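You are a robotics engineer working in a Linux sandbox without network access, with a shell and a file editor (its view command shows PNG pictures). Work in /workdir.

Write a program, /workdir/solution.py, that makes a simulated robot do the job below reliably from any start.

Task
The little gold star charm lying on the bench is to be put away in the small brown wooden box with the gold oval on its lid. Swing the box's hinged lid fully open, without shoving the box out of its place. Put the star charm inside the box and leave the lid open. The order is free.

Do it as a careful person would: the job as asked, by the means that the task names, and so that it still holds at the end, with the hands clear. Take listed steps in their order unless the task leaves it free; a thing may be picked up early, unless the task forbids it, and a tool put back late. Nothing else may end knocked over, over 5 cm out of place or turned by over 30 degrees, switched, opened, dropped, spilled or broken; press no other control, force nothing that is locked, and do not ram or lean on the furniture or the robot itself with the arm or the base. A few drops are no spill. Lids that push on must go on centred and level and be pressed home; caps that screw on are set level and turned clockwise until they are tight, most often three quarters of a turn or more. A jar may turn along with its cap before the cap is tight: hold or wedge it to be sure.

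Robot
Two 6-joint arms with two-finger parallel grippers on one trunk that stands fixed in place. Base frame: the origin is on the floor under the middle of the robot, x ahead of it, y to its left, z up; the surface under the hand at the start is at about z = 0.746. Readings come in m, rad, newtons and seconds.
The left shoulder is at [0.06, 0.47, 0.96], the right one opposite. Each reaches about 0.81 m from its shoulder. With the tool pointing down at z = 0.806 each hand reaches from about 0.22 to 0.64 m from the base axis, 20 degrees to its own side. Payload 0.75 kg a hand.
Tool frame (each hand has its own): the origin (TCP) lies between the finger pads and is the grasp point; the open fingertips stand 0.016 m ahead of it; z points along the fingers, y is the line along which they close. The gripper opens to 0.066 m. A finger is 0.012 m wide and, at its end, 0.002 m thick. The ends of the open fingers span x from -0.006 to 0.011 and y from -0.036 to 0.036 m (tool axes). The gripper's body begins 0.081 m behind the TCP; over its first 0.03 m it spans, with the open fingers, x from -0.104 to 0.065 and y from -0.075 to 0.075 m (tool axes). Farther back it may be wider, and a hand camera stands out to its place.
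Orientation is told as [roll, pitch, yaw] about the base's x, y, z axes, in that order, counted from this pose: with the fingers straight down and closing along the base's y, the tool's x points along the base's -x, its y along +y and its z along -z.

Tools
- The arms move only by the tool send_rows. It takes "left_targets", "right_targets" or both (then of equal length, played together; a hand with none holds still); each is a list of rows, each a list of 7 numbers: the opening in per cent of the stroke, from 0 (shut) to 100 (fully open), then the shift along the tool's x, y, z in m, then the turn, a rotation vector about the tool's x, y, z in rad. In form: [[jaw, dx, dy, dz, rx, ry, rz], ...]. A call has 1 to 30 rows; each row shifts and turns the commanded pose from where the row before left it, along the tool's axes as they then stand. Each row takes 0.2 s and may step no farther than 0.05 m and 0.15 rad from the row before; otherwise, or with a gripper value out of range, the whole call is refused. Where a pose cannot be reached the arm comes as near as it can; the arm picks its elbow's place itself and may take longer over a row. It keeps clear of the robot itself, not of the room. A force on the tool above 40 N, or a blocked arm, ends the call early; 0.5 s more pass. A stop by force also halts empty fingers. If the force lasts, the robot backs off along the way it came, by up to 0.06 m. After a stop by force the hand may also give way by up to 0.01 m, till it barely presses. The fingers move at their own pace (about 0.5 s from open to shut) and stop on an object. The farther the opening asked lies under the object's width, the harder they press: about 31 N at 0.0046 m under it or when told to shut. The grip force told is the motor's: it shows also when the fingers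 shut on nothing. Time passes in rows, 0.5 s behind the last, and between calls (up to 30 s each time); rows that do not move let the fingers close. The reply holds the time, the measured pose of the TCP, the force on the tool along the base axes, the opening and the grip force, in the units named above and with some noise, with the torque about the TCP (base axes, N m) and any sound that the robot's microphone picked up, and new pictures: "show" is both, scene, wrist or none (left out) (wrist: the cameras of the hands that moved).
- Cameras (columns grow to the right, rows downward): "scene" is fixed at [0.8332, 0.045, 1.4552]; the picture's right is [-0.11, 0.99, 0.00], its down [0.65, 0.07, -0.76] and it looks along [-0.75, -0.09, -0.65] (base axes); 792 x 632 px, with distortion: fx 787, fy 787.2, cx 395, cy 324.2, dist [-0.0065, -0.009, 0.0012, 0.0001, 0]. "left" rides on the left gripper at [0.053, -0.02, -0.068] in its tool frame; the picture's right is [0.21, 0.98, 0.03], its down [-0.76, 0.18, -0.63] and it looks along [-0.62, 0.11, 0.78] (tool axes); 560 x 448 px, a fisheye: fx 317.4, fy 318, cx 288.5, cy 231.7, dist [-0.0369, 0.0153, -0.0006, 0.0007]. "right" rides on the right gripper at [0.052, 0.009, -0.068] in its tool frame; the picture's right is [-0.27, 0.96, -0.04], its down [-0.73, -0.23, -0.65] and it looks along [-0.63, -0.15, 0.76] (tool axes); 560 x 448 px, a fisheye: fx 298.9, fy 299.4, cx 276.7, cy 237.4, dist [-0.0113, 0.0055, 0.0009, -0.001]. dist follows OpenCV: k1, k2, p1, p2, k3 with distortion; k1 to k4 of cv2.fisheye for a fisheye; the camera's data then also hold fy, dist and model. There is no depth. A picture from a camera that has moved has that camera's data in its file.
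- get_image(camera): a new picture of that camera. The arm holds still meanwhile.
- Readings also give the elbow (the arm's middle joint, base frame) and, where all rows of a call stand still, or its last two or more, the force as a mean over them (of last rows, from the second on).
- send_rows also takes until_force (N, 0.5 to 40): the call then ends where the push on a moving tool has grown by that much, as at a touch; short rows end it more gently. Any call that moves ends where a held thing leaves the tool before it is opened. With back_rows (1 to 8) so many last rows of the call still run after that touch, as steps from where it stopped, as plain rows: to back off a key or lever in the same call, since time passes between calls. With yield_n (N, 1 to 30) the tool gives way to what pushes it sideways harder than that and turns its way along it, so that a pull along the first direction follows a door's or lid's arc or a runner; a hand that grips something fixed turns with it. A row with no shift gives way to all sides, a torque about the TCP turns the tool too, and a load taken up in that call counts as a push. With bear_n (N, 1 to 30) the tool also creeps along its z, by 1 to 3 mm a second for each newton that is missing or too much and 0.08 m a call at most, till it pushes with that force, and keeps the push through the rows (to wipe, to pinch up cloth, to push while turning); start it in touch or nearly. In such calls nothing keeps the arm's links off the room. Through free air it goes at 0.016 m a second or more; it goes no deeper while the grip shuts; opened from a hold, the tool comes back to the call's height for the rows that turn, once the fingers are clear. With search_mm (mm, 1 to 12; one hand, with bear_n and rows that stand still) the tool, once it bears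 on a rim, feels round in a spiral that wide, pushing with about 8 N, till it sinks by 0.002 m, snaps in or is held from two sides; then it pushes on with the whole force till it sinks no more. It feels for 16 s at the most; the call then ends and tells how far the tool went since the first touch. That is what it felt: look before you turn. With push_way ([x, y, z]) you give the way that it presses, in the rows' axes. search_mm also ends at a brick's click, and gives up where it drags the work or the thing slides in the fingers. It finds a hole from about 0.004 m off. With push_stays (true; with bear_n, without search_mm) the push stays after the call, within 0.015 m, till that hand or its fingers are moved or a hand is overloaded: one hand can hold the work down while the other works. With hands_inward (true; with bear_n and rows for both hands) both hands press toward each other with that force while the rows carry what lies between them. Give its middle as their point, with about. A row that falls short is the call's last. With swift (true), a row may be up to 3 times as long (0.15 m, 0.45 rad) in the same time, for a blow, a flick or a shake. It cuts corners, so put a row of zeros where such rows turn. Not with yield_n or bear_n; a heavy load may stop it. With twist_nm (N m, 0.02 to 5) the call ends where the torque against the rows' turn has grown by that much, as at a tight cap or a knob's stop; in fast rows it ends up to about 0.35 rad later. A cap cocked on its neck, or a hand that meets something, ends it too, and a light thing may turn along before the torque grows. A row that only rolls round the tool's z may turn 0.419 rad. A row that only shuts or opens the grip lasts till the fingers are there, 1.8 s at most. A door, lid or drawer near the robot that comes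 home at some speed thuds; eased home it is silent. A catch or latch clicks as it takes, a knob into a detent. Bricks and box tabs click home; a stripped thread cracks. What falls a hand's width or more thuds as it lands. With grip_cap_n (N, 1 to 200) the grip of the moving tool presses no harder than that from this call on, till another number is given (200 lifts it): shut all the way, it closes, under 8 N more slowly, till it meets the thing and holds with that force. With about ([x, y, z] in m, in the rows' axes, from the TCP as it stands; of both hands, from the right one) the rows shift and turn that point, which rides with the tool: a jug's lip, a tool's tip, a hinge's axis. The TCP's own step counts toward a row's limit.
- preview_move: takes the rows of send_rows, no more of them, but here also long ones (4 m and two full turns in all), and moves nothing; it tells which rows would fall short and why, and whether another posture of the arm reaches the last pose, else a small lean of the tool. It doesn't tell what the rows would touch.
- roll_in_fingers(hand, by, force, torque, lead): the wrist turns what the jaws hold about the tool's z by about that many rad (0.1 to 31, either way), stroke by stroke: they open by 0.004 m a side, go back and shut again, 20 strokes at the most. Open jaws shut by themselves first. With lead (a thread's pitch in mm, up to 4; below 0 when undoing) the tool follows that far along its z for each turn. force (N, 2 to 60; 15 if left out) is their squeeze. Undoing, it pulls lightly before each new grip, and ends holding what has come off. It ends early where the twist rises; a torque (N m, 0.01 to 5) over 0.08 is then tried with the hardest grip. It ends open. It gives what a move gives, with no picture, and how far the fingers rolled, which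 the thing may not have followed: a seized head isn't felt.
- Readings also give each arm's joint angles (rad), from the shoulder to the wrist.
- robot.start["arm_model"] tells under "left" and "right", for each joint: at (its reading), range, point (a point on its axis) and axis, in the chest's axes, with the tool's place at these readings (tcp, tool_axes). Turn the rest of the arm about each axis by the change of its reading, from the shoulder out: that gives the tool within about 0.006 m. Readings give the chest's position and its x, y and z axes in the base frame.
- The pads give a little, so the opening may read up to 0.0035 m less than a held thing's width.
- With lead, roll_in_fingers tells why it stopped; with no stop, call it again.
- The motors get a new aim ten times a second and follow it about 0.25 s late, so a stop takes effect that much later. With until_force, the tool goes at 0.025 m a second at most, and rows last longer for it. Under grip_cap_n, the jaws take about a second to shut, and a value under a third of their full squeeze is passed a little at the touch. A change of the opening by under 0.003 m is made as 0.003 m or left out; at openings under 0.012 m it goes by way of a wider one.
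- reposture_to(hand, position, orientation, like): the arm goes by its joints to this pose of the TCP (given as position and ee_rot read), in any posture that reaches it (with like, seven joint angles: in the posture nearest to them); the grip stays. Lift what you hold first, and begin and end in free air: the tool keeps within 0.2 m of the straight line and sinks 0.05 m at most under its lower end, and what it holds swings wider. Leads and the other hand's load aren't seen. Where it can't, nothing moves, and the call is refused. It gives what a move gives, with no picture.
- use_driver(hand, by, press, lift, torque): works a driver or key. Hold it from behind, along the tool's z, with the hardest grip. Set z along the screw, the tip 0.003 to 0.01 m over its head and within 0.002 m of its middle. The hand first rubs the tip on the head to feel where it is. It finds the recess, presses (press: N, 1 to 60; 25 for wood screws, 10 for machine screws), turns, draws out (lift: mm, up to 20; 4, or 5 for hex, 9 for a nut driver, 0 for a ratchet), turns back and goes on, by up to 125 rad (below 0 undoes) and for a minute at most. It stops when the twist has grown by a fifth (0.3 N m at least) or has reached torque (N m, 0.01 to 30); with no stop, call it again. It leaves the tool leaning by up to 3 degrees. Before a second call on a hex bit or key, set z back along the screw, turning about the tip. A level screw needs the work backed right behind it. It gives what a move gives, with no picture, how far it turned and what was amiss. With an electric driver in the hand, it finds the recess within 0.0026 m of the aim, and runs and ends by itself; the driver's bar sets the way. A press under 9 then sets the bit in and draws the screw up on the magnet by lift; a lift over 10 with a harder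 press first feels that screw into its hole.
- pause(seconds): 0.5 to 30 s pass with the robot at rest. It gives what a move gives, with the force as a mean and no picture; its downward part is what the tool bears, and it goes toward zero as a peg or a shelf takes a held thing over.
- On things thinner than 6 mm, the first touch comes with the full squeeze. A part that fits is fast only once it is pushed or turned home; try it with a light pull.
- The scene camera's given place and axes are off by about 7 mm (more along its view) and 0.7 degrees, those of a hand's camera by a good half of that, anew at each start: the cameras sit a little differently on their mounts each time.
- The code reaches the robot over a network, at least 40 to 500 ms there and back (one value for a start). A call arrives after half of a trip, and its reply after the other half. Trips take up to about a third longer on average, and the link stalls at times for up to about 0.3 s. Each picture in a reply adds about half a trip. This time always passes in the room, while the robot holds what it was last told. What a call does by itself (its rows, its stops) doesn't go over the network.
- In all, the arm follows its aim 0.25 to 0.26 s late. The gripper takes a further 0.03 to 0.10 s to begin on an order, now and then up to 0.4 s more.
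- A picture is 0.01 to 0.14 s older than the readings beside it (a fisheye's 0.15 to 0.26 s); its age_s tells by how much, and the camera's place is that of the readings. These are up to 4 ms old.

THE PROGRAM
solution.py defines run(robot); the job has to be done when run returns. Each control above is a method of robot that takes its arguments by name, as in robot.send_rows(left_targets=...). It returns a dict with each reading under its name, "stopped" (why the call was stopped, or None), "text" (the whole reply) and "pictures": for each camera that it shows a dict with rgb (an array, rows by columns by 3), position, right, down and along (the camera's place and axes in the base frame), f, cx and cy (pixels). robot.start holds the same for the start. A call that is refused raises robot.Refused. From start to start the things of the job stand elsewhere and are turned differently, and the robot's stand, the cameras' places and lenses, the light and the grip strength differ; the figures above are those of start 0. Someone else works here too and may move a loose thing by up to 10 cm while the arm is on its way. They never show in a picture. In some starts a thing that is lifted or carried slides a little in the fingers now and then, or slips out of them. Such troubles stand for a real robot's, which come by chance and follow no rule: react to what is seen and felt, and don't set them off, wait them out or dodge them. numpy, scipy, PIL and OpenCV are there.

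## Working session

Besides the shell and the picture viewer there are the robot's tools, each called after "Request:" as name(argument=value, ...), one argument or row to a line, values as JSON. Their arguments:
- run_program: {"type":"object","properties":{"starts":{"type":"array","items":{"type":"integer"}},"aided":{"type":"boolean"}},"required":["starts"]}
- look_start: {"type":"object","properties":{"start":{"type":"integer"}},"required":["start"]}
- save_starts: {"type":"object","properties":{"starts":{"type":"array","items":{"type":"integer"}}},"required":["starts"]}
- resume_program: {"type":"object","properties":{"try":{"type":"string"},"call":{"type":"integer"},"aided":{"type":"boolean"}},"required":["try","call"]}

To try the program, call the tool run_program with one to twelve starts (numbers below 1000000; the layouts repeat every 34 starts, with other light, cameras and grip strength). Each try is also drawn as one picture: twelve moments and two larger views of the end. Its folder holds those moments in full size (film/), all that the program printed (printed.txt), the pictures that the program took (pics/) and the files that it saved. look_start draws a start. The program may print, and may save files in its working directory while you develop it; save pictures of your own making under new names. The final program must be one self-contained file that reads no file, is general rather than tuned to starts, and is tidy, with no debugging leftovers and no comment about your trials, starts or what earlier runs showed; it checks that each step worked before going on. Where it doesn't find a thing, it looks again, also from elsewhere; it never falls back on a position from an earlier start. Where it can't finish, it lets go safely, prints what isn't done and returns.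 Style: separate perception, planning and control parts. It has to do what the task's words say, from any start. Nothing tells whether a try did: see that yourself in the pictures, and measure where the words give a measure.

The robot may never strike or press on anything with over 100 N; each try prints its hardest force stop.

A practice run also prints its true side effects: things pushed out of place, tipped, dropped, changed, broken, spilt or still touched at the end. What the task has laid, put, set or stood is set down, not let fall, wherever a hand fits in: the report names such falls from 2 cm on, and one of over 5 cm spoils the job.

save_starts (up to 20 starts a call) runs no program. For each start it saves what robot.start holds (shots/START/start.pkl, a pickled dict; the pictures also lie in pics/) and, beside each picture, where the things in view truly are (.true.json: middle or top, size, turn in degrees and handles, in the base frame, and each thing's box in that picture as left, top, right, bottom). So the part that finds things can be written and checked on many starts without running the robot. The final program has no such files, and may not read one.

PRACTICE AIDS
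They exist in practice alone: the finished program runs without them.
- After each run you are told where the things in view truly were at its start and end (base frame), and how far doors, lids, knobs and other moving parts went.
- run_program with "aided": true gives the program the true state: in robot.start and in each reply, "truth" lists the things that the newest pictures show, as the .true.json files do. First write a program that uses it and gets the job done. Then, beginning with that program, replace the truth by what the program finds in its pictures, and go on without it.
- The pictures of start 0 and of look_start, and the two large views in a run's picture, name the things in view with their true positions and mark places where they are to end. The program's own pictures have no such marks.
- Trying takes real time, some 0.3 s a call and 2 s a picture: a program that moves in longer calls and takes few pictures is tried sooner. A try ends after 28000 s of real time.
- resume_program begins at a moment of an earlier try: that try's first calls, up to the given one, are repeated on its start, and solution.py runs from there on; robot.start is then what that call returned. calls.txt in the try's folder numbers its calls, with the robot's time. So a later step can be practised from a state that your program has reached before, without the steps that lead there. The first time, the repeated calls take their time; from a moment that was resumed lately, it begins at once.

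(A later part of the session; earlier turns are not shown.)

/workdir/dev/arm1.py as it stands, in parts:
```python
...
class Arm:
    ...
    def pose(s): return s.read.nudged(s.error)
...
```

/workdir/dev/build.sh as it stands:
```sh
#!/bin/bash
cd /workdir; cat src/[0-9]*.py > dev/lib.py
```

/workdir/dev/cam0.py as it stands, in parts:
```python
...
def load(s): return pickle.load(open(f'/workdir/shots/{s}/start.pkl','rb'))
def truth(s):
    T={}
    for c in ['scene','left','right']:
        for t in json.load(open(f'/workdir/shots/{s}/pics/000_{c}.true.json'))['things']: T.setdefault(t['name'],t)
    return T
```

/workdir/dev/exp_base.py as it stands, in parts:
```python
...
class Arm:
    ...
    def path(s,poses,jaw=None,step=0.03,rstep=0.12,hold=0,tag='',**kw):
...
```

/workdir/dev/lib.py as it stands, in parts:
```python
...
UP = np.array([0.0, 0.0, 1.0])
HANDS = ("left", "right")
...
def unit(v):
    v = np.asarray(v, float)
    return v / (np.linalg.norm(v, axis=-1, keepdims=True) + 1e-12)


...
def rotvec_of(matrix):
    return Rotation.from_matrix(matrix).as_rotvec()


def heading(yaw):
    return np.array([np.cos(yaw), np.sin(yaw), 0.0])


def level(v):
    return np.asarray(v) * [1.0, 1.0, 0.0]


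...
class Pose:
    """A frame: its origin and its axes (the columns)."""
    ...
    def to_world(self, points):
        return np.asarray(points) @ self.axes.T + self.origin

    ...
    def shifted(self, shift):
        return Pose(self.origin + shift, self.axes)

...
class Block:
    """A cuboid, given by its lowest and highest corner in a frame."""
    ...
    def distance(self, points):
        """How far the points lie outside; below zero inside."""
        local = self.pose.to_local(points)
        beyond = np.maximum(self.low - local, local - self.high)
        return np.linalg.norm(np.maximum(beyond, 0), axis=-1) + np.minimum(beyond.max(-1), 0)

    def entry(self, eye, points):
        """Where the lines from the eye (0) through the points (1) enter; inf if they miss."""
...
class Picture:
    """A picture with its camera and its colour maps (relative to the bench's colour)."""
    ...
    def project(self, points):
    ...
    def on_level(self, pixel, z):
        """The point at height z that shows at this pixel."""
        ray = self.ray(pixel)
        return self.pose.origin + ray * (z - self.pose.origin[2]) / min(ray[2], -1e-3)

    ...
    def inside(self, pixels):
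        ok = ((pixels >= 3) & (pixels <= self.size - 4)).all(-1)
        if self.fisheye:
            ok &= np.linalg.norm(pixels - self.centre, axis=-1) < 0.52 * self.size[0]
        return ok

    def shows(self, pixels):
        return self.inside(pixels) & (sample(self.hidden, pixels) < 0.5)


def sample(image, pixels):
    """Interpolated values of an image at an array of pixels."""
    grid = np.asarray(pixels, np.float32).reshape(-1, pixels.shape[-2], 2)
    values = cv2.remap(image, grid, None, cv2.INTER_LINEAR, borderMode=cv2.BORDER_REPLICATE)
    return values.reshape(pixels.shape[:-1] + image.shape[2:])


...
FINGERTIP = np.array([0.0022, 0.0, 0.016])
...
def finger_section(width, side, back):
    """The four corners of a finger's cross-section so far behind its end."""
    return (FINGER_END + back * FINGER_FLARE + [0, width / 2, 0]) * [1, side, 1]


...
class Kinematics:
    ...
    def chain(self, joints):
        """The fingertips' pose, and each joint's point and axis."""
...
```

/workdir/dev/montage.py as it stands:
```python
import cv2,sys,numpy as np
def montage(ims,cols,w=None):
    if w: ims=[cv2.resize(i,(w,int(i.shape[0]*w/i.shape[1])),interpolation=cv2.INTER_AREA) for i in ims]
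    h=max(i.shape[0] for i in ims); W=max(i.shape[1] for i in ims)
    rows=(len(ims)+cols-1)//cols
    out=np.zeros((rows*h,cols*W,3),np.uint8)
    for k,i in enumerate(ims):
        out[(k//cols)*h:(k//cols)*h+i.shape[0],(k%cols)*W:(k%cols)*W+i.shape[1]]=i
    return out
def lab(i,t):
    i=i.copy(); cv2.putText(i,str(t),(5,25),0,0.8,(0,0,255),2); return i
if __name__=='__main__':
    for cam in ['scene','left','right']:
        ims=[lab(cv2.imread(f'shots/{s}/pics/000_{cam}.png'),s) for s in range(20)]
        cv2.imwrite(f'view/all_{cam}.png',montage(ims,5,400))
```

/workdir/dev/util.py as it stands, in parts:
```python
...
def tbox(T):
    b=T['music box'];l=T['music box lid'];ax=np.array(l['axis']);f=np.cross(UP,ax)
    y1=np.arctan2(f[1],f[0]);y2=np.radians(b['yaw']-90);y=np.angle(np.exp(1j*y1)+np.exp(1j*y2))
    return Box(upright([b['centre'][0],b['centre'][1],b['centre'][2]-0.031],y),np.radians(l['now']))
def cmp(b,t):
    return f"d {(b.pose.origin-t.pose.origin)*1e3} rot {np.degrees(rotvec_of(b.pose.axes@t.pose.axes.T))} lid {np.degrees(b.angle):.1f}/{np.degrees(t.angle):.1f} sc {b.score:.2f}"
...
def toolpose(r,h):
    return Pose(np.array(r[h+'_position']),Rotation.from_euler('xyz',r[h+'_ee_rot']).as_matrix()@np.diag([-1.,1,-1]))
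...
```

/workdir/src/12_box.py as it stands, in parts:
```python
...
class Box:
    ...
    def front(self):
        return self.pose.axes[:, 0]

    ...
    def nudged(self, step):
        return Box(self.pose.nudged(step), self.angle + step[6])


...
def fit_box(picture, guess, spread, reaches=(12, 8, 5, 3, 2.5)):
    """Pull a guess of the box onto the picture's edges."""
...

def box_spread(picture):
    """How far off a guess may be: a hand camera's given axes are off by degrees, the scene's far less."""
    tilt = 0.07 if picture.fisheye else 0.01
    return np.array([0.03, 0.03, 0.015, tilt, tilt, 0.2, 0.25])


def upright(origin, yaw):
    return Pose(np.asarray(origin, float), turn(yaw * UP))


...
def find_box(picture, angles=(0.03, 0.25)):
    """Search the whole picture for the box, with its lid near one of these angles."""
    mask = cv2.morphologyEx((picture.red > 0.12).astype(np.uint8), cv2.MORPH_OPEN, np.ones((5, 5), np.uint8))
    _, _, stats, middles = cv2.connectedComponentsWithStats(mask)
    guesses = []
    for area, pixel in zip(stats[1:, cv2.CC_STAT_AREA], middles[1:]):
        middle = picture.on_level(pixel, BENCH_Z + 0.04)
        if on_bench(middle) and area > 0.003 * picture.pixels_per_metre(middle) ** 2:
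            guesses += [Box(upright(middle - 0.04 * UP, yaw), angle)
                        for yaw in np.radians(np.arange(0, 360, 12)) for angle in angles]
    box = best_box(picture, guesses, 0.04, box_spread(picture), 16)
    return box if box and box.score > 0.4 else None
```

View /workdir/runs/006_start3/film.png

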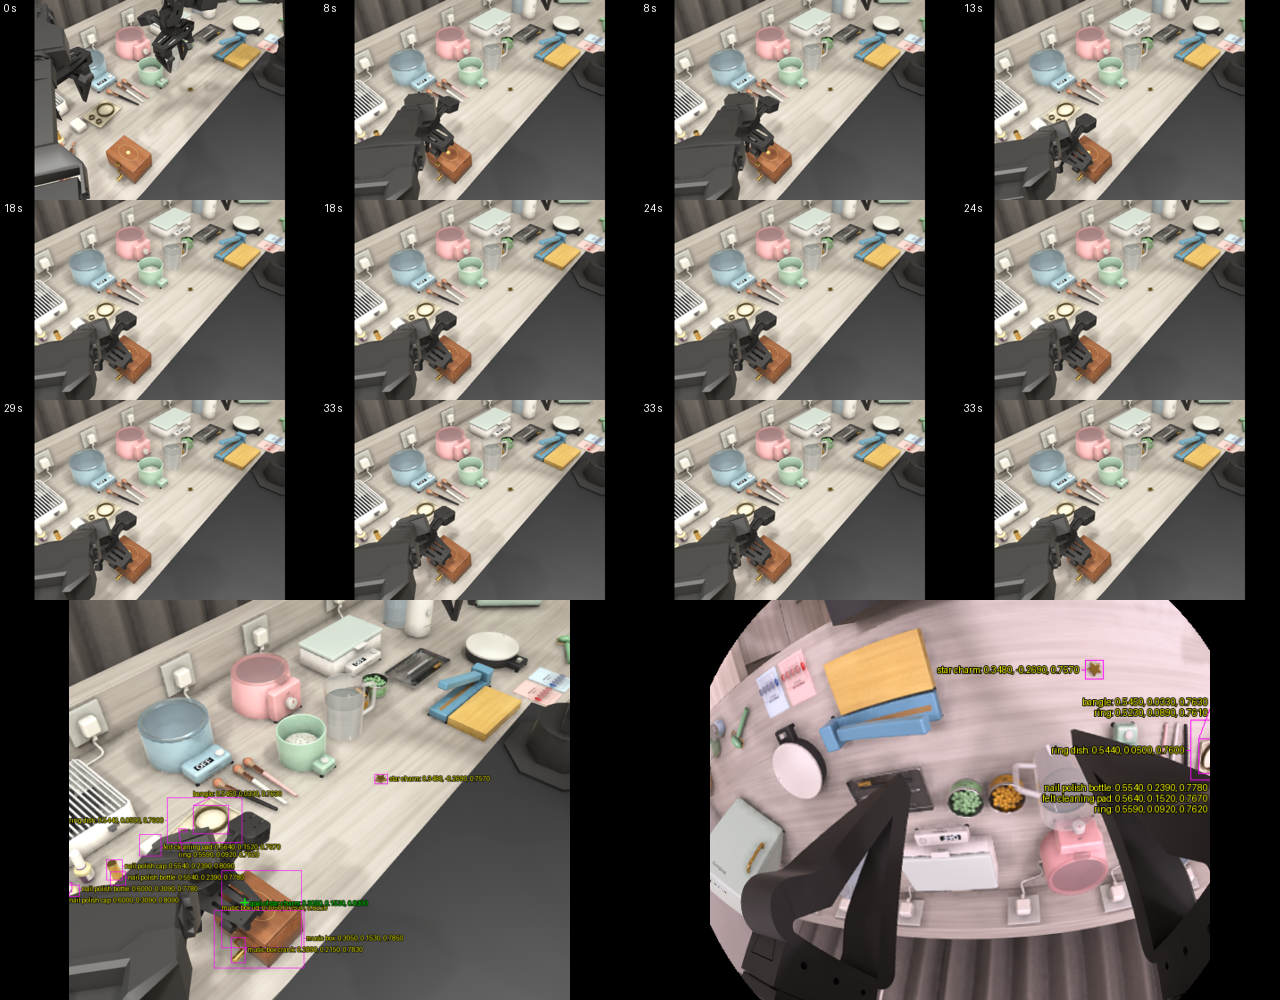

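```bash
cd /workdir && cat > dev/plat.py <<'E'
from util import *
from scipy.optimize import least_squares
rays=[]
for s in range(20):
    st=load(s)
    for cam in ('scene',):
        p=Picture(st['pictures'][cam])
        out=[]
        for y in np.arange(-0.25,0.26,0.05):
            xs=np.arange(0.30,0.05,-0.001);P=np.c_[xs,0*xs+y,0*xs+0.75];uv=p.project(P);ok=p.inside(uv)
            l=sample(p.light,uv);d=np.where(ok&(l<0.55))[0]
            if len(d) and d[0]>5 and (l[d[0]:d[0]+30]<0.55).all() and ok[d[0]-5] and l[d[0]-5]>0.7: out.append(xs[d[0]])
        if len(out)>2: 
            x=np.median(out);rays.append((p.pose.origin[0],p.pose.origin[2],x));print(s,p.pose.origin,round(x,3))
R=np.array(rays)
def f(v): return R[:,2]+(R[:,0]-R[:,2])*(v[1]-.75)/(R[:,1]-.75)-v[0]
r=least_squares(f,[.2,.8],loss='soft_l1',f_scale=.005);print(r.x*1e3,f(r.x)*1e3)
E
python3 dev/plat.py
cat > dev/stiff.py <<'E'
from util import *
for run in ('006_start3','006_start5','006_start16','005_start8'):
    D=pickle.load(open(f'runs/{run}/log.pkl','rb'));X=[];Y=[]
    for e in D['log']:
        if 'aim' not in e: continue
        h=e['h'];k=Kinematics(D['start'],h);r=e['r'];tip,pts,ax=k.chain(e['q']);tcp=np.array(r[h+'_position'])
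        tau=np.cross(ax,tcp-pts)@np.array(r[h+'_force'])+ax@np.array(r[h+'_wrist_torque'])
        X.append(e['aim']-e['q']);Y.append(tau)
    X=np.array(X);Y=np.array(Y)
    print(run,[(np.polyfit(X[:,j],Y[:,j],1).round(2).tolist(),np.corrcoef(X[:,j],Y[:,j])[0,1].round(2).item()) for j in range(6)])
print(D['start']['arm_model']['left'])
E
python3 dev/stiff.py
```

```text
0 [0.83 0.04 1.46] 0.17
1 [-0.17  0.42  1.42] 0.208
2 [ 0.67 -0.17  1.47] 0.196
3 [-0.08  0.45  1.54] 0.193
4 [-0.27 -0.39  1.31] 0.267
5 [0.31 0.6  1.42] 0.213
6 [0.82 0.19 1.53] 0.169
7 [0.73 0.08 1.56] 0.174
8 [0.78 0.11 1.48] 0.144
11 [-0.07  0.4   1.4 ] 0.195
12 [-0.06  0.34  1.51] 0.218
13 [ 0.76 -0.32  1.35] 0.153
14 [ 0.77 -0.33  1.34] 0.144
15 [ 0.56 -0.48  1.49] 0.245
16 [ 0.85 -0.11  1.44] 0.164
17 [-0.1  -0.46  1.34] 0.213
18 [-0.13  0.35  1.43] 0.214
[197.2  784.82] [  6.02  -8.74  21.51 -16.19  36.54  21.3    0.75   0.9  -23.05 -16.41   8.31  -8.85 -16.52  62.43   1.61  -2.51  -0.81]
006_start3 [([7.01, -0.18], 0.08), ([-113.52, -0.39], -0.91), ([-295.85, -0.61], -0.72), ([-12.08, -0.03], -0.46), ([-40.84, -0.51], -0.19), ([0.76, 0.0], 0.14)]
006_start5 [([-56.57, 0.19], -0.49), ([-39.76, -0.64], -0.45), ([-281.16, -0.62], -0.69), ([-9.05, 0.04], -0.26), ([-3.31, -1.66], -0.01), ([-3.12, -0.02], -0.31)]
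006_start16 [([-70.65, 0.35], -0.75), ([-0.29, 1.38], -0.0), ([-150.26, 2.83], -0.46), ([-2.66, 0.19], -0.04), ([-79.77, 1.37], -0.18), ([0.86, 0.01], 0.1)]
005_start8 [([-74.34, 0.18], -0.57), ([-5.57, -0.1], -0.06), ([-407.11, -0.66], -0.88), ([-14.26, 0.07], -0.37), ([83.12, -2.29], 0.19), ([-4.58, -0.01], -0.45)]
{'at': [0.50248, -0.17279, 0.0, 1.63939, 0.00105, 1.68669, 0.50039], 'range': [[-3.05433, 3.05433], [-1.81514, 1.22173], [0.0, 0.0], [0.03491, 3.10669], [-3.05433, 3.05433], [-1.8326, 2.19911], [-3.05433, 3.05433]], 'point': [[0.06, 0.47, -0.0481], [0.06, 0.47, 0.0], [0.06, 0.47, 0.0], [0.0662, 0.4666, 0.3058], [0.2405, 0.3708, 0.3266], [0.3277, 0.3229, 0.337], [0.3266, 0.3234, 0.2322]], 'axis': [[0.0, 0.0, -1.0], [0.4817, 0.8764, 0.0], [0.0, 0.0, 0.0], [0.4817, 0.8764, 0.0], [-0.8716, 0.4791, -0.104], [0.4818, 0.8763, -0.0011], [0.0108, -0.0047, 0.9999]], 'slides': [False, False, False, False, False, False, False], 'tcp': [0.3256, 0.3238, 0.1372], 'tool_axes': [[-0.9999, 0.0015, 0.01], [0.0015, 1.0, 0.0047], [-0.01, 0.0047, -0.9999]]}
```

```bash
cd /workdir && ls runs/005_start8/pics runs/006_start16/pics runs/006_start5/pics; cat dev/montage.py
```

```text
runs/005_start8/pics:
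000_left.json
000_left.png
000_right.json
000_right.png
000_scene.json
000_scene.png
004_left.json
004_left.png
039_left.json
039_left.png
041_left.json
041_left.png
044_left.json
044_left.png
045_scene.json
045_scene.png

runs/006_start16/pics:
000_left.json
000_left.png
000_right.json
000_right.png
000_scene.json
000_scene.png
005_left.json
005_left.png
028_left.json
028_left.png

runs/006_start5/pics:
000_left.json
000_left.png
000_right.json
000_right.png
000_scene.json
000_scene.png
005_left.json
005_left.png
023_left.json
023_left.png
027_left.json
027_left.png
028_scene.json
028_scene.png
import cv2,sys,numpy as np
def montage(ims,cols,w=None):
    if w: ims=[cv2.resize(i,(w,int(i.shape[0]*w/i.shape[1])),interpolation=cv2.INTER_AREA) for i in ims]
    h=max(i.shape[0] for i in ims); W=max(i.shape[1] for i in ims)
    rows=(len(ims)+cols-1)//cols
    out=np.zeros((rows*h,cols*W,3),np.uint8)
    for k,i in enumerate(ims):
        out[(k//cols)*h:(k//cols)*h+i.shape[0],(k%cols)*W:(k%cols)*W+i.shape[1]]=i
    return out
def lab(i,t):
    i=i.copy(); cv2.putText(i,str(t),(5,25),0,0.8,(0,0,255),2); return i
if __name__=='__main__':
    for cam in ['scene','left','right']:
        ims=[lab(cv2.imread(f'shots/{s}/pics/000_{cam}.png'),s) for s in range(20)]
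        cv2.imwrite(f'view/all_{cam}.png',montage(ims,5,400))
```

```bash
cd /workdir && python3 -c "
import sys;sys.path.insert(0,'dev')
from montage import *
ims=[cv2.imread(p) for p in ['runs/005_start8/pics/045_scene.png','runs/006_start5/pics/028_scene.png','runs/005_start8/pics/044_left.png','runs/006_start5/pics/023_left.png']]
cv2.imwrite('view/a.png',montage(ims,2,760))"
```

```text
(no output)
```

View /workdir/view/a.png

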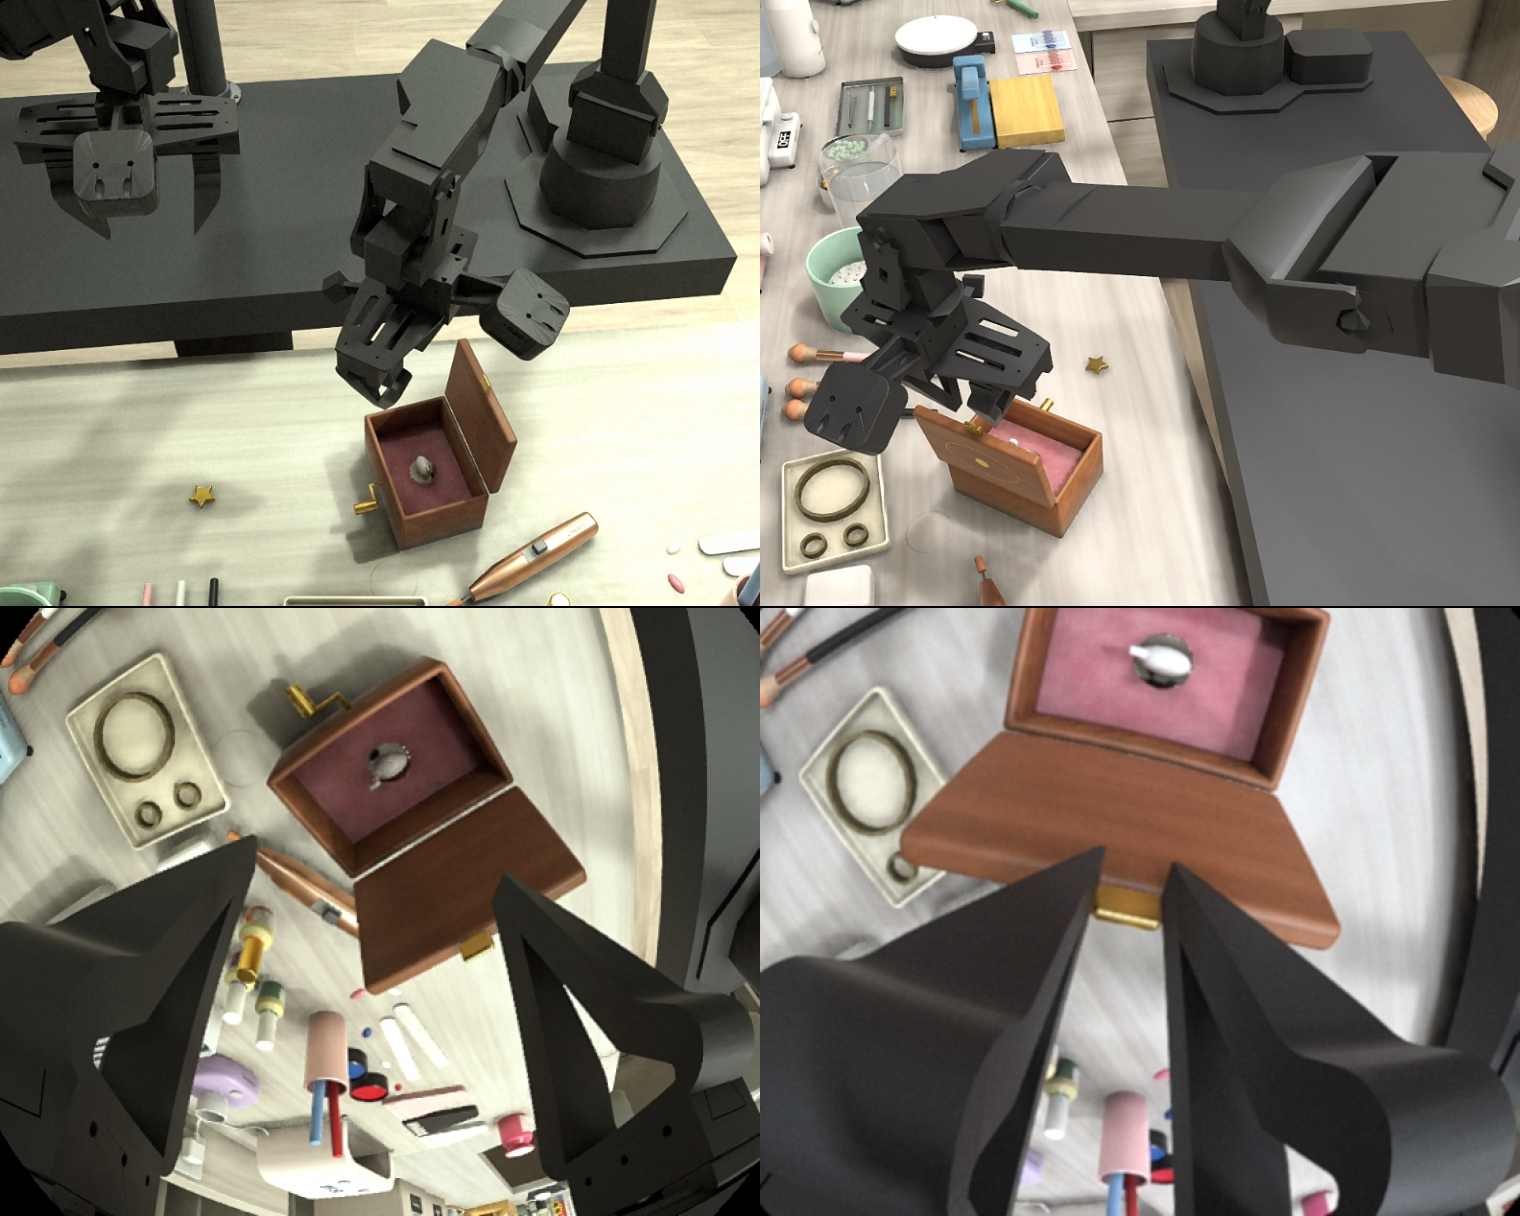

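```bash
cd /workdir && cat > dev/plat.py <<'E'
from util import *
np.set_printoptions(precision=3)
p=Picture(load(8)['pictures']['scene']);k=792/760
for z in (0.80,0.833,0.85):
    print(z,[p.on_level(np.array(u)*k,z) for u in [(737,258),(0,322),(597,200),(215,95),(0,100)]])
print([p.on_level(np.array((723,293))*k,z) for z in (0.77,0.783,0.8)], p.on_level(np.array((100,362))*k,0.75))
p=Picture(load(5)['pictures']['scene'])
for z in (0.80,0.833,0.85):
    print(z,[p.on_level((np.array(u)-[760,0])*k,z) for u in [(1148,40),(1268,604),(1238,75)]])
E
python3 dev/plat.py; python3 -c "
import sys;sys.path.insert(0,'/workdir/dev')
from util import *
for s in range(20):
    T=truth(s);b=tbox(T);st=T['star charm'];print(s,b.pose.origin.round(3),round(np.degrees(np.arctan2(b.front[1],b.front[0]))),round(np.degrees(b.angle),1),st['centre'],st['tilt'],load(s)['left_position'],load(s)['right_position'])
"
```

```text
0.8 [array([0.131, 0.622, 0.8  ]), array([ 0.142, -0.227,  0.8  ]), array([0.01 , 0.488, 0.8  ]), array([-0.281, -0.001,  0.8  ]), array([-0.301, -0.313,  0.8  ])]
0.833 [array([0.163, 0.597, 0.833]), array([ 0.172, -0.211,  0.833]), array([0.048, 0.47 , 0.833]), array([-0.23 ,  0.005,  0.833]), array([-0.249, -0.292,  0.833])]
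0.85 [array([0.179, 0.585, 0.85 ]), array([ 0.188, -0.202,  0.85 ]), array([0.067, 0.46 , 0.85 ]), array([-0.203,  0.008,  0.85 ]), array([-0.222, -0.282,  0.85 ])]
[array([0.158, 0.604, 0.77 ]), array([0.17 , 0.595, 0.783]), array([0.185, 0.583, 0.8  ])] [ 0.169 -0.128  0.75 ]
0.8 [array([ 0.179, -0.645,  0.8  ]), array([0.183, 0.313, 0.8  ]), array([ 0.055, -0.518,  0.8  ])]
0.833 [array([ 0.186, -0.579,  0.833]), array([0.19 , 0.328, 0.833]), array([ 0.068, -0.458,  0.833])]
0.85 [array([ 0.19 , -0.545,  0.85 ]), array([0.194, 0.336, 0.85 ]), array([ 0.075, -0.427,  0.85 ])]
0 [0.28 0.13 0.75] -8 6.6 [0.416, -0.213, 0.749] 0 [0.2925, 0.2005, 1.1273] [0.2837, -0.0594, 1.0512]
1 [0.33 0.   0.75] 8 -0.0 [0.398, -0.161, 0.757] 0 [0.3324, 0.1205, 1.0172] [0.2611, -0.125, 1.0846]
2 [ 0.35 -0.    0.75] -128 -0.0 [0.335, -0.085, 0.754] 0 [0.2797, 0.0789, 1.0861] [0.268, -0.1122, 1.0849]
3 [0.3  0.15 0.75] 89 -0.0 [0.348, -0.269, 0.757] 0 [0.3262, 0.2623, 1.1245] [0.2826, -0.0647, 1.0531]
4 [ 0.34 -0.03  0.75] -8 12.0 [0.276, -0.157, 0.751] 0 [0.3386, 0.1037, 1.0112] [0.3064, -0.1771, 1.1084]
5 [0.36 0.14 0.74] -120 18.2 [0.292, -0.004, 0.748] 0 [0.2834, 0.2132, 1.1217] [0.3526, -0.025, 1.0068]
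6 [0.32 0.18 0.75] -45 -0.0 [0.424, -0.153, 0.75] 0 [0.386, 0.3941, 1.0766] [0.2884, -0.0319, 1.0709]
7 [0.37 0.2  0.75] -66 13.1 [0.419, -0.145, 0.75] 0 [0.331, 0.2571, 1.1071] [0.2889, -0.0302, 1.0488]
8 [0.38 0.21 0.75] -80 9.1 [0.368, -0.005, 0.755] 0 [0.3255, 0.3237, 1.0972] [0.2903, -0.002, 1.0632]
9 [0.3  0.08 0.76] 166 7.4 [0.324, -0.109, 0.758] 0 [0.3191, 0.1534, 1.0182] [0.3366, -0.1095, 1.018]
10 [0.37 0.14 0.75] -157 -0.0 [0.377, -0.09, 0.757] 0 [0.33, 0.2583, 1.1212] [0.3511, -0.0412, 1.0153]
11 [ 0.3  -0.06  0.75] 63 17.3 [0.234, -0.204, 0.751] 0 [0.3476, 0.0671, 1.0096] [0.3707, -0.3095, 1.0406]
12 [0.37 0.13 0.74] 106 9.8 [0.314, -0.077, 0.746] 0 [0.3417, 0.242, 1.0284] [0.2886, -0.0311, 1.0723]
13 [ 0.39 -0.03  0.75] -38 6.8 [0.265, -0.168, 0.752] 0 [0.3487, 0.0638, 1.0111] [0.3095, -0.1725, 1.0971]
14 [0.42 0.   0.74] 44 -0.0 [0.314, -0.091, 0.746] 0 [0.321, 0.1497, 1.0569] [0.3265, -0.1365, 1.0068]
15 [ 0.4  -0.02  0.76] -83 -0.0 [0.338, -0.234, 0.762] 0 [0.281, 0.0748, 1.0734] [0.3275, -0.2611, 1.1127]
16 [0.39 0.1  0.75] 149 9.2 [0.467, -0.082, 0.753] 0 [0.298, 0.1921, 1.0903] [0.2787, -0.0794, 1.0566]
17 [0.31 0.1  0.75] -38 -0.0 [0.322, -0.056, 0.751] 0 [0.3574, 0.2753, 1.0785] [0.3422, -0.0887, 1.01]
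18 [0.3  0.01 0.76] 1 9.3 [0.303, -0.126, 0.758] 0 [0.3351, 0.1139, 1.0182] [0.3568, -0.2183, 1.0605]
19 [0.31 0.15 0.75] 104 -0.0 [0.266, 0.054, 0.755] 0 [0.3426, 0.3706, 1.042] [0.2883, 0.0287, 1.0139]
```

```bash
cd /workdir && mkdir -p old && cp src/20_kin.py old/ && cat > src/20_kin.py <<'E'
# ================================================================== planning
# A hand's pose is that of its fingertips: the tool's axes, set midway between the fingers' ends.

TIP_IN_TOOL = Pose(FINGERTIP, np.eye(3))
STROKE = 0.066
HAND_PARTS = [([-0.038, -0.077, -0.125], [0.038, 0.077, -0.079]),  # the fingers' rail
              ([-0.107, -0.023, -0.145], [-0.030, 0.023, -0.084]),  # the housing on its back
              ([-0.035, -0.035, -0.230], [0.035, 0.035, -0.125])]   # the wrist
LINK_RADIUS = 0.04


def tool_axes(camera_side, pointing):
    """Tool axes whose z points this way and whose x, the camera's side, is nearest to that way."""
    z = unit(pointing)
    y = unit(np.cross(z, camera_side))
    return np.column_stack([np.cross(y, z), y, z])


def backed_off(pose, distance):
    return pose.shifted(-distance * pose.axes[:, 2])


def between(a, b, step=0.02, angle_step=0.1):
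    """Poses along the straight way from a to b, without a."""
    spin = rotvec_of(b.axes @ a.axes.T)
    count = int(max(np.linalg.norm(b.origin - a.origin) / step, np.linalg.norm(spin) / angle_step)) + 1
    return [a.nudged(np.r_[b.origin - a.origin, spin] * k / count) for k in range(1, count + 1)]


def skin(low, high, spacing=0.02):
    """Points on the faces of a cuboid."""
    grid = np.array(list(itertools.product(*(np.linspace(a, b, int((b - a) / spacing) + 2)
                                             for a, b in zip(low, high)))))
    return grid[(np.isclose(grid, low) | np.isclose(grid, high)).any(1)]


class ArmModel:
    """An arm's kinematics and shape, and how far its hand truly is from where it is read.

    Joints: the waist's heading, the upper arm's lean, the elbow's bend, the wrist's roll, pitch and roll.
    """

    def __init__(self, start, hand, camera):
        told = start["arm_model"][hand]
        shoulder, elbow, wrist = np.array(told["point"])[[1, 3, 5]]
        self.hand = hand
        self.shoulder = np.array(start["chest position"]) + shoulder
        self.upper, self.fore = np.linalg.norm(elbow - shoulder), np.linalg.norm(wrist - elbow)
        self.wrist_to_tip = FINGERTIP + UP * np.linalg.norm(told["tcp"] - wrist)
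        self.most_pitch, self.most_roll = np.array(told["range"])[5:, 1]
        self.error = np.zeros(6)
        self.parts = HAND_PARTS + [([0.03, camera[1] - 0.018, -0.11], camera + [0.015, 0.018, 0.013])]
        self.bulk = np.vstack([skin(*part) for part in self.parts]) - FINGERTIP
        self.finger = np.vstack([finger_section(0, 1, back) for back in np.arange(0, 0.096, 0.005)]) - FINGERTIP

    def elbow(self, joints):
        return self.shoulder + self.upper * (np.sin(joints[1]) * heading(joints[0]) + np.cos(joints[1]) * UP)

    def forward(self, joints):
        """The pose that is read at these joint angles."""
        forearm = Rotation.from_euler("ZY", [joints[0], joints[1] + joints[2]]).as_matrix()
        axes = forearm @ Rotation.from_euler("ZYZ", joints[3:]).as_matrix()
        return Pose(self.elbow(joints) + self.fore * forearm[:, 2] + axes @ self.wrist_to_tip, axes)

    def inverse(self, read):
        """The joint angles at which a pose is read; beyond reach, the elbow's bend is zero."""
        x, y, z = read.to_world(-self.wrist_to_tip) - self.shoulder
        a, b = self.upper, self.fore
        bend = np.arccos(np.clip((x * x + y * y + z * z - a * a - b * b) / (2 * a * b), -1, 1))
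        lean = np.arctan2(np.hypot(x, y), z) - np.arctan2(b * np.sin(bend), a + b * np.cos(bend))
        waist = np.arctan2(y, x)
        wrist = Rotation.from_euler("ZY", [waist, lean + bend]).as_matrix().T @ read.axes
        return np.array([waist, lean, bend, np.arctan2(wrist[1, 2], wrist[0, 2]),
                         np.arccos(np.clip(wrist[2, 2], -1, 1)), np.arctan2(wrist[2, 1], -wrist[2, 0])])

    def pose_at(self, joints):
        return self.forward(joints).nudged(self.error)

    def joints_for(self, pose):
        return self.inverse(pose.nudged(-self.error))

    def leeway(self, joints):
        """How far (rad) the arm is from being stretched, from a straight wrist and from its stops."""
        _, _, bend, twist, pitch, roll = joints
        return np.array([bend - 0.15, 2.6 - bend, 1.9 - abs(twist), pitch - 0.15,
                         self.most_pitch - pitch, self.most_roll - abs(roll)])

    def strain(self, pose):
        """A cost that grows as the leeway shrinks; inf where too little is left for corrections."""
        leeway = self.leeway(self.joints_for(pose))
        return np.inf if leeway.min() < 0.17 else float(((0.25 / leeway) ** 2).sum())

    def hand_points(self, width):
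        finger = self.finger + [0, width / 2, 0]
        return np.vstack([finger, finger * [1, -1, 1], self.bulk])

    def clearance(self, pose, width, obstacles):
        """The least room around the arm, less what a point is uncertain by so far from the fingertips."""
        local = self.hand_points(width)
        links = np.linspace(pose.to_world(-self.wrist_to_tip), self.elbow(self.joints_for(pose)), 12)
        points = np.vstack([pose.to_world(local), links])
        margins = np.r_[0.09 * (np.linalg.norm(local[:, [0, 2]], axis=1) - 0.035),
                        np.full(len(links), LINK_RADIUS + 0.02)]
        return float(min((obstacle.distance(points) - margins).min() for obstacle in obstacles))

    def blocks(self, pose, width):
        """The arm as an obstacle to the other one."""
        tool = pose @ TIP_IN_TOOL.inverse()
        blocks = [Block(tool, *map(np.array, part)) for part in self.parts]
        for back in (0.0, 0.032, 0.064):
            corners = np.vstack([finger_section(width, side, back + k) for side in (-1, 1) for k in (0, 0.032)])
            blocks.append(Block(tool, corners.min(0), corners.max(0)))
        elbow = self.elbow(self.joints_for(pose))
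        for end in (self.shoulder, pose.to_world(-self.wrist_to_tip)):
            frame = Pose(elbow, tool_axes(UP + level(elbow - end), end - elbow))
            blocks.append(Block(frame, np.full(3, -LINK_RADIUS), LINK_RADIUS + UP * np.linalg.norm(end - elbow)))
        return blocks


E
cat > /tmp/t.py <<'E'
import sys;sys.path.insert(0,'/workdir/dev')
from util import *
np.set_printoptions(precision=4)
for s in (0,19):
  st=load(s)
  for h in HANDS:
    m=ArmModel(st,h,np.array([.052,0,-.068]));p=toolpose(st,h)@TIP_IN_TOOL;q=m.inverse(p);print(q,st[h+'_joint angles'],m.forward(q).origin-p.origin,m.upper,m.fore,m.wrist_to_tip,len(m.hand_points(0)))
ob=m.blocks(p,0.03)
t=time.time()
for i in range(100): m.clearance(p,0.03,ob)
print((time.time()-t)*10,'ms',len(ob));t=time.time()
for i in range(100): m.strain(p)
print((time.time()-t)*10,'ms')
E
bash dev/build.sh; python3 /tmp/t.py; nproc
```

```text
[-0.8597  0.2181  1.1223  0.0013  1.8134 -0.8574] [0.859, 0.023, 0.0, 1.318, 0.0, 1.813, 0.857] [-0.  0.  0.] 0.3058201595709478 0.29998029935314086 [0.0022 0.     0.2157] 544
[ 1.0732  0.6014  0.8396 -0.0023  1.7153  1.0729] [1.073, 0.405, 0.0, 1.038, -0.002, 1.714, 1.072] [ 0.  0. -0.] 0.30581250791947673 0.3000550782773056 [0.0022 0.     0.2157] 544
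[-0.3392  0.0099  1.641   0.0011  1.5027 -0.3393] [0.339, -0.187, 0.0, 1.838, 0.0, 1.501, 0.337] [-0.  0.  0.] 0.30581237712035136 0.29995021253534726 [0.0022 0.     0.2157] 544
[ 1.1418  1.1388  0.     -0.0011  2.0122  1.1393] [1.141, 0.932, 0.0, 0.22, 0.0, 2.0, 1.14] [-0.     -0.0001 -0.    ] 0.3058858120279527 0.29996608141588277 [0.0022 0.     0.2157] 544
0.5970644950866699 ms 9
0.03970146179199219 ms
2
```

```bash
cd /workdir && python3 - <<'E'
s=open('src/12_box.py').read()
s=s.replace('''def box_spread(picture):''','''def brass_evidence(picture, box):
    """How clearly the tab and the crank's shaft stand out where this guess has them."""
    blocks = box.blocks()
    evidence = 0.0
    for frame, middle, aside in ((box.lid, [0.0915, 0, 0.004], 0.015), (box.pose, [0.066, 0.019, 0.03], 0.012)):
        points = frame.to_world(np.array(middle) + np.outer([0, -aside, aside], [0, 1, 0]))
        pixels = picture.project(points)
        covered = min(blocks[name].entry(picture.pose.origin, points[:1])[0] for name in ("body", "lid")) < 1
        if picture.shows(pixels).all() and not covered:
            gold, left, right = sample(picture.yellow - picture.red, pixels)
            evidence += np.clip(gold - max(left, right), -0.1, 0.4)
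    return evidence


def right_way_round(picture, box, spread):
    """A shut box has the same outline from both sides: choose the side that has the tab."""
    if box.angle > 0.35:
        return box
    turned = Box(box.pose @ upright(np.zeros(3), np.pi), 0.0)
    return max((box, fit_box(picture, turned, spread)), key=lambda b: b.score + brass_evidence(picture, b))


def box_spread(picture):''')
s=s.replace('''    return box if box and box.score > 0.4 else None''','''    return right_way_round(picture, box, box_spread(picture)) if box and box.score > 0.4 else None''')
open('src/12_box.py','w').write(s)
E
bash dev/build.sh; cat > /tmp/t.py <<'E'
import sys;sys.path.insert(0,'/workdir/dev')
from util import *
for s in range(20):
    p=Picture(load(s)['pictures']['scene']);t=tbox(truth(s));t0=time.time();b=find_box(p)
    f=fit_box(p,Box(b.pose @ upright(np.zeros(3), np.pi), 0.0),box_spread(p))
    print(s,cmp(b,t),'ev %.2f  flip %.2f %.2f'%(brass_evidence(p,b),f.score,brass_evidence(p,f)),round(time.time()-t0,1))
E
python3 /tmp/t.py
```

```text
0 d [ 8.6  -0.54  0.39] rot [0.01 0.01 0.46] lid 7.6/6.6 sc 0.86 ev 0.73  flip 0.80 -0.01 0.9
1 d [-13.47   4.33  -3.75] rot [-0.05  0.27  0.32] lid 0.3/-0.0 sc 0.93 ev 0.28  flip 0.91 0.01 0.8
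2 d [-2.52  1.02 -2.18] rot [-0.01  0.03 -0.38] lid 0.9/-0.0 sc 0.89 ev 0.18  flip 0.84 -0.03 0.9
3 d [ -9.2  -12.6   -7.36] rot [-0.11  0.23 -0.37] lid 0.5/-0.0 sc 0.90 ev 0.65  flip 0.87 -0.01 0.8
4 d [  3.19 -14.59   9.91] rot [ 0.09  0.11 -1.68] lid 13.1/12.0 sc 0.92 ev 0.12  flip 0.49 -0.02 0.9
5 d [11.15 -5.21 -9.41] rot [ 0.29 -0.11 -0.52] lid 18.0/18.2 sc 0.92 ev 0.40  flip 0.49 -0.03 0.8
6 d [13.75  2.36  5.79] rot [ 0.1  -0.08 -0.25] lid 0.8/-0.0 sc 0.91 ev 0.55  flip 0.89 -0.01 0.8
7 d [ 9.53 12.88 -4.62] rot [ 0.15 -0.25 -0.6 ] lid 13.1/13.1 sc 0.89 ev 0.78  flip 0.72 -0.00 0.8
8 d [-19.48  -2.11  -8.08] rot [-0.11  0.06 -0.02] lid 9.2/9.1 sc 0.91 ev 0.30  flip 0.82 0.00 0.9
9 d [-1.94  5.5  -2.97] rot [ 0.01 -0.   -0.53] lid 8.1/7.4 sc 0.92 ev 0.63  flip 0.62 -0.01 0.9
10 d [11.6   9.87  4.75] rot [0.1  0.01 0.27] lid -0.4/-0.0 sc 0.89 ev -0.00  flip 0.88 -0.02 0.9
11 d [-17.46  -3.28   1.93] rot [-0.11  0.33 -0.61] lid 16.6/17.3 sc 0.90 ev 0.79  flip 0.57 -0.02 0.9
12 d [11.11  0.61 11.42] rot [ 0.25 -0.29  0.08] lid 9.5/9.8 sc 0.88 ev 0.65  flip 0.60 0.02 0.9
13 d [-4.25  0.93 -1.78] rot [ 0.02  0.   -0.64] lid 7.5/6.8 sc 0.89 ev 0.76  flip 0.82 -0.03 0.9
14 d [ 4.69  5.09 14.15] rot [-0.09  0.08 -0.31] lid -0.1/-0.0 sc 0.91 ev 0.54  flip 0.89 -0.06 0.9
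15 d [14.93  0.15  1.83] rot [ 0.04 -0.09 -0.85] lid 0.6/-0.0 sc 0.91 ev 0.37  flip 0.88 0.00 0.9
16 d [ 4.71 -0.57  9.24] rot [   0.12   -0.11 -179.18] lid -7.3/9.2 sc 0.84 ev -0.01  flip 0.88 -0.09 0.9
17 d [-8.21 -9.55 -0.55] rot [-0.07  0.09 -0.03] lid -0.5/-0.0 sc 0.92 ev 0.55  flip 0.90 -0.02 0.9
18 d [  3.26 -11.17 -15.27] rot [ 0.18  0.13 -0.75] lid 9.8/9.3 sc 0.93 ev 0.29  flip 0.60 -0.01 0.8
19 d [ 5.74 -6.24  2.19] rot [-0.18 -0.14  0.12] lid -0.3/-0.0 sc 0.89 ev 0.03  flip 0.89 -0.01 0.8
```

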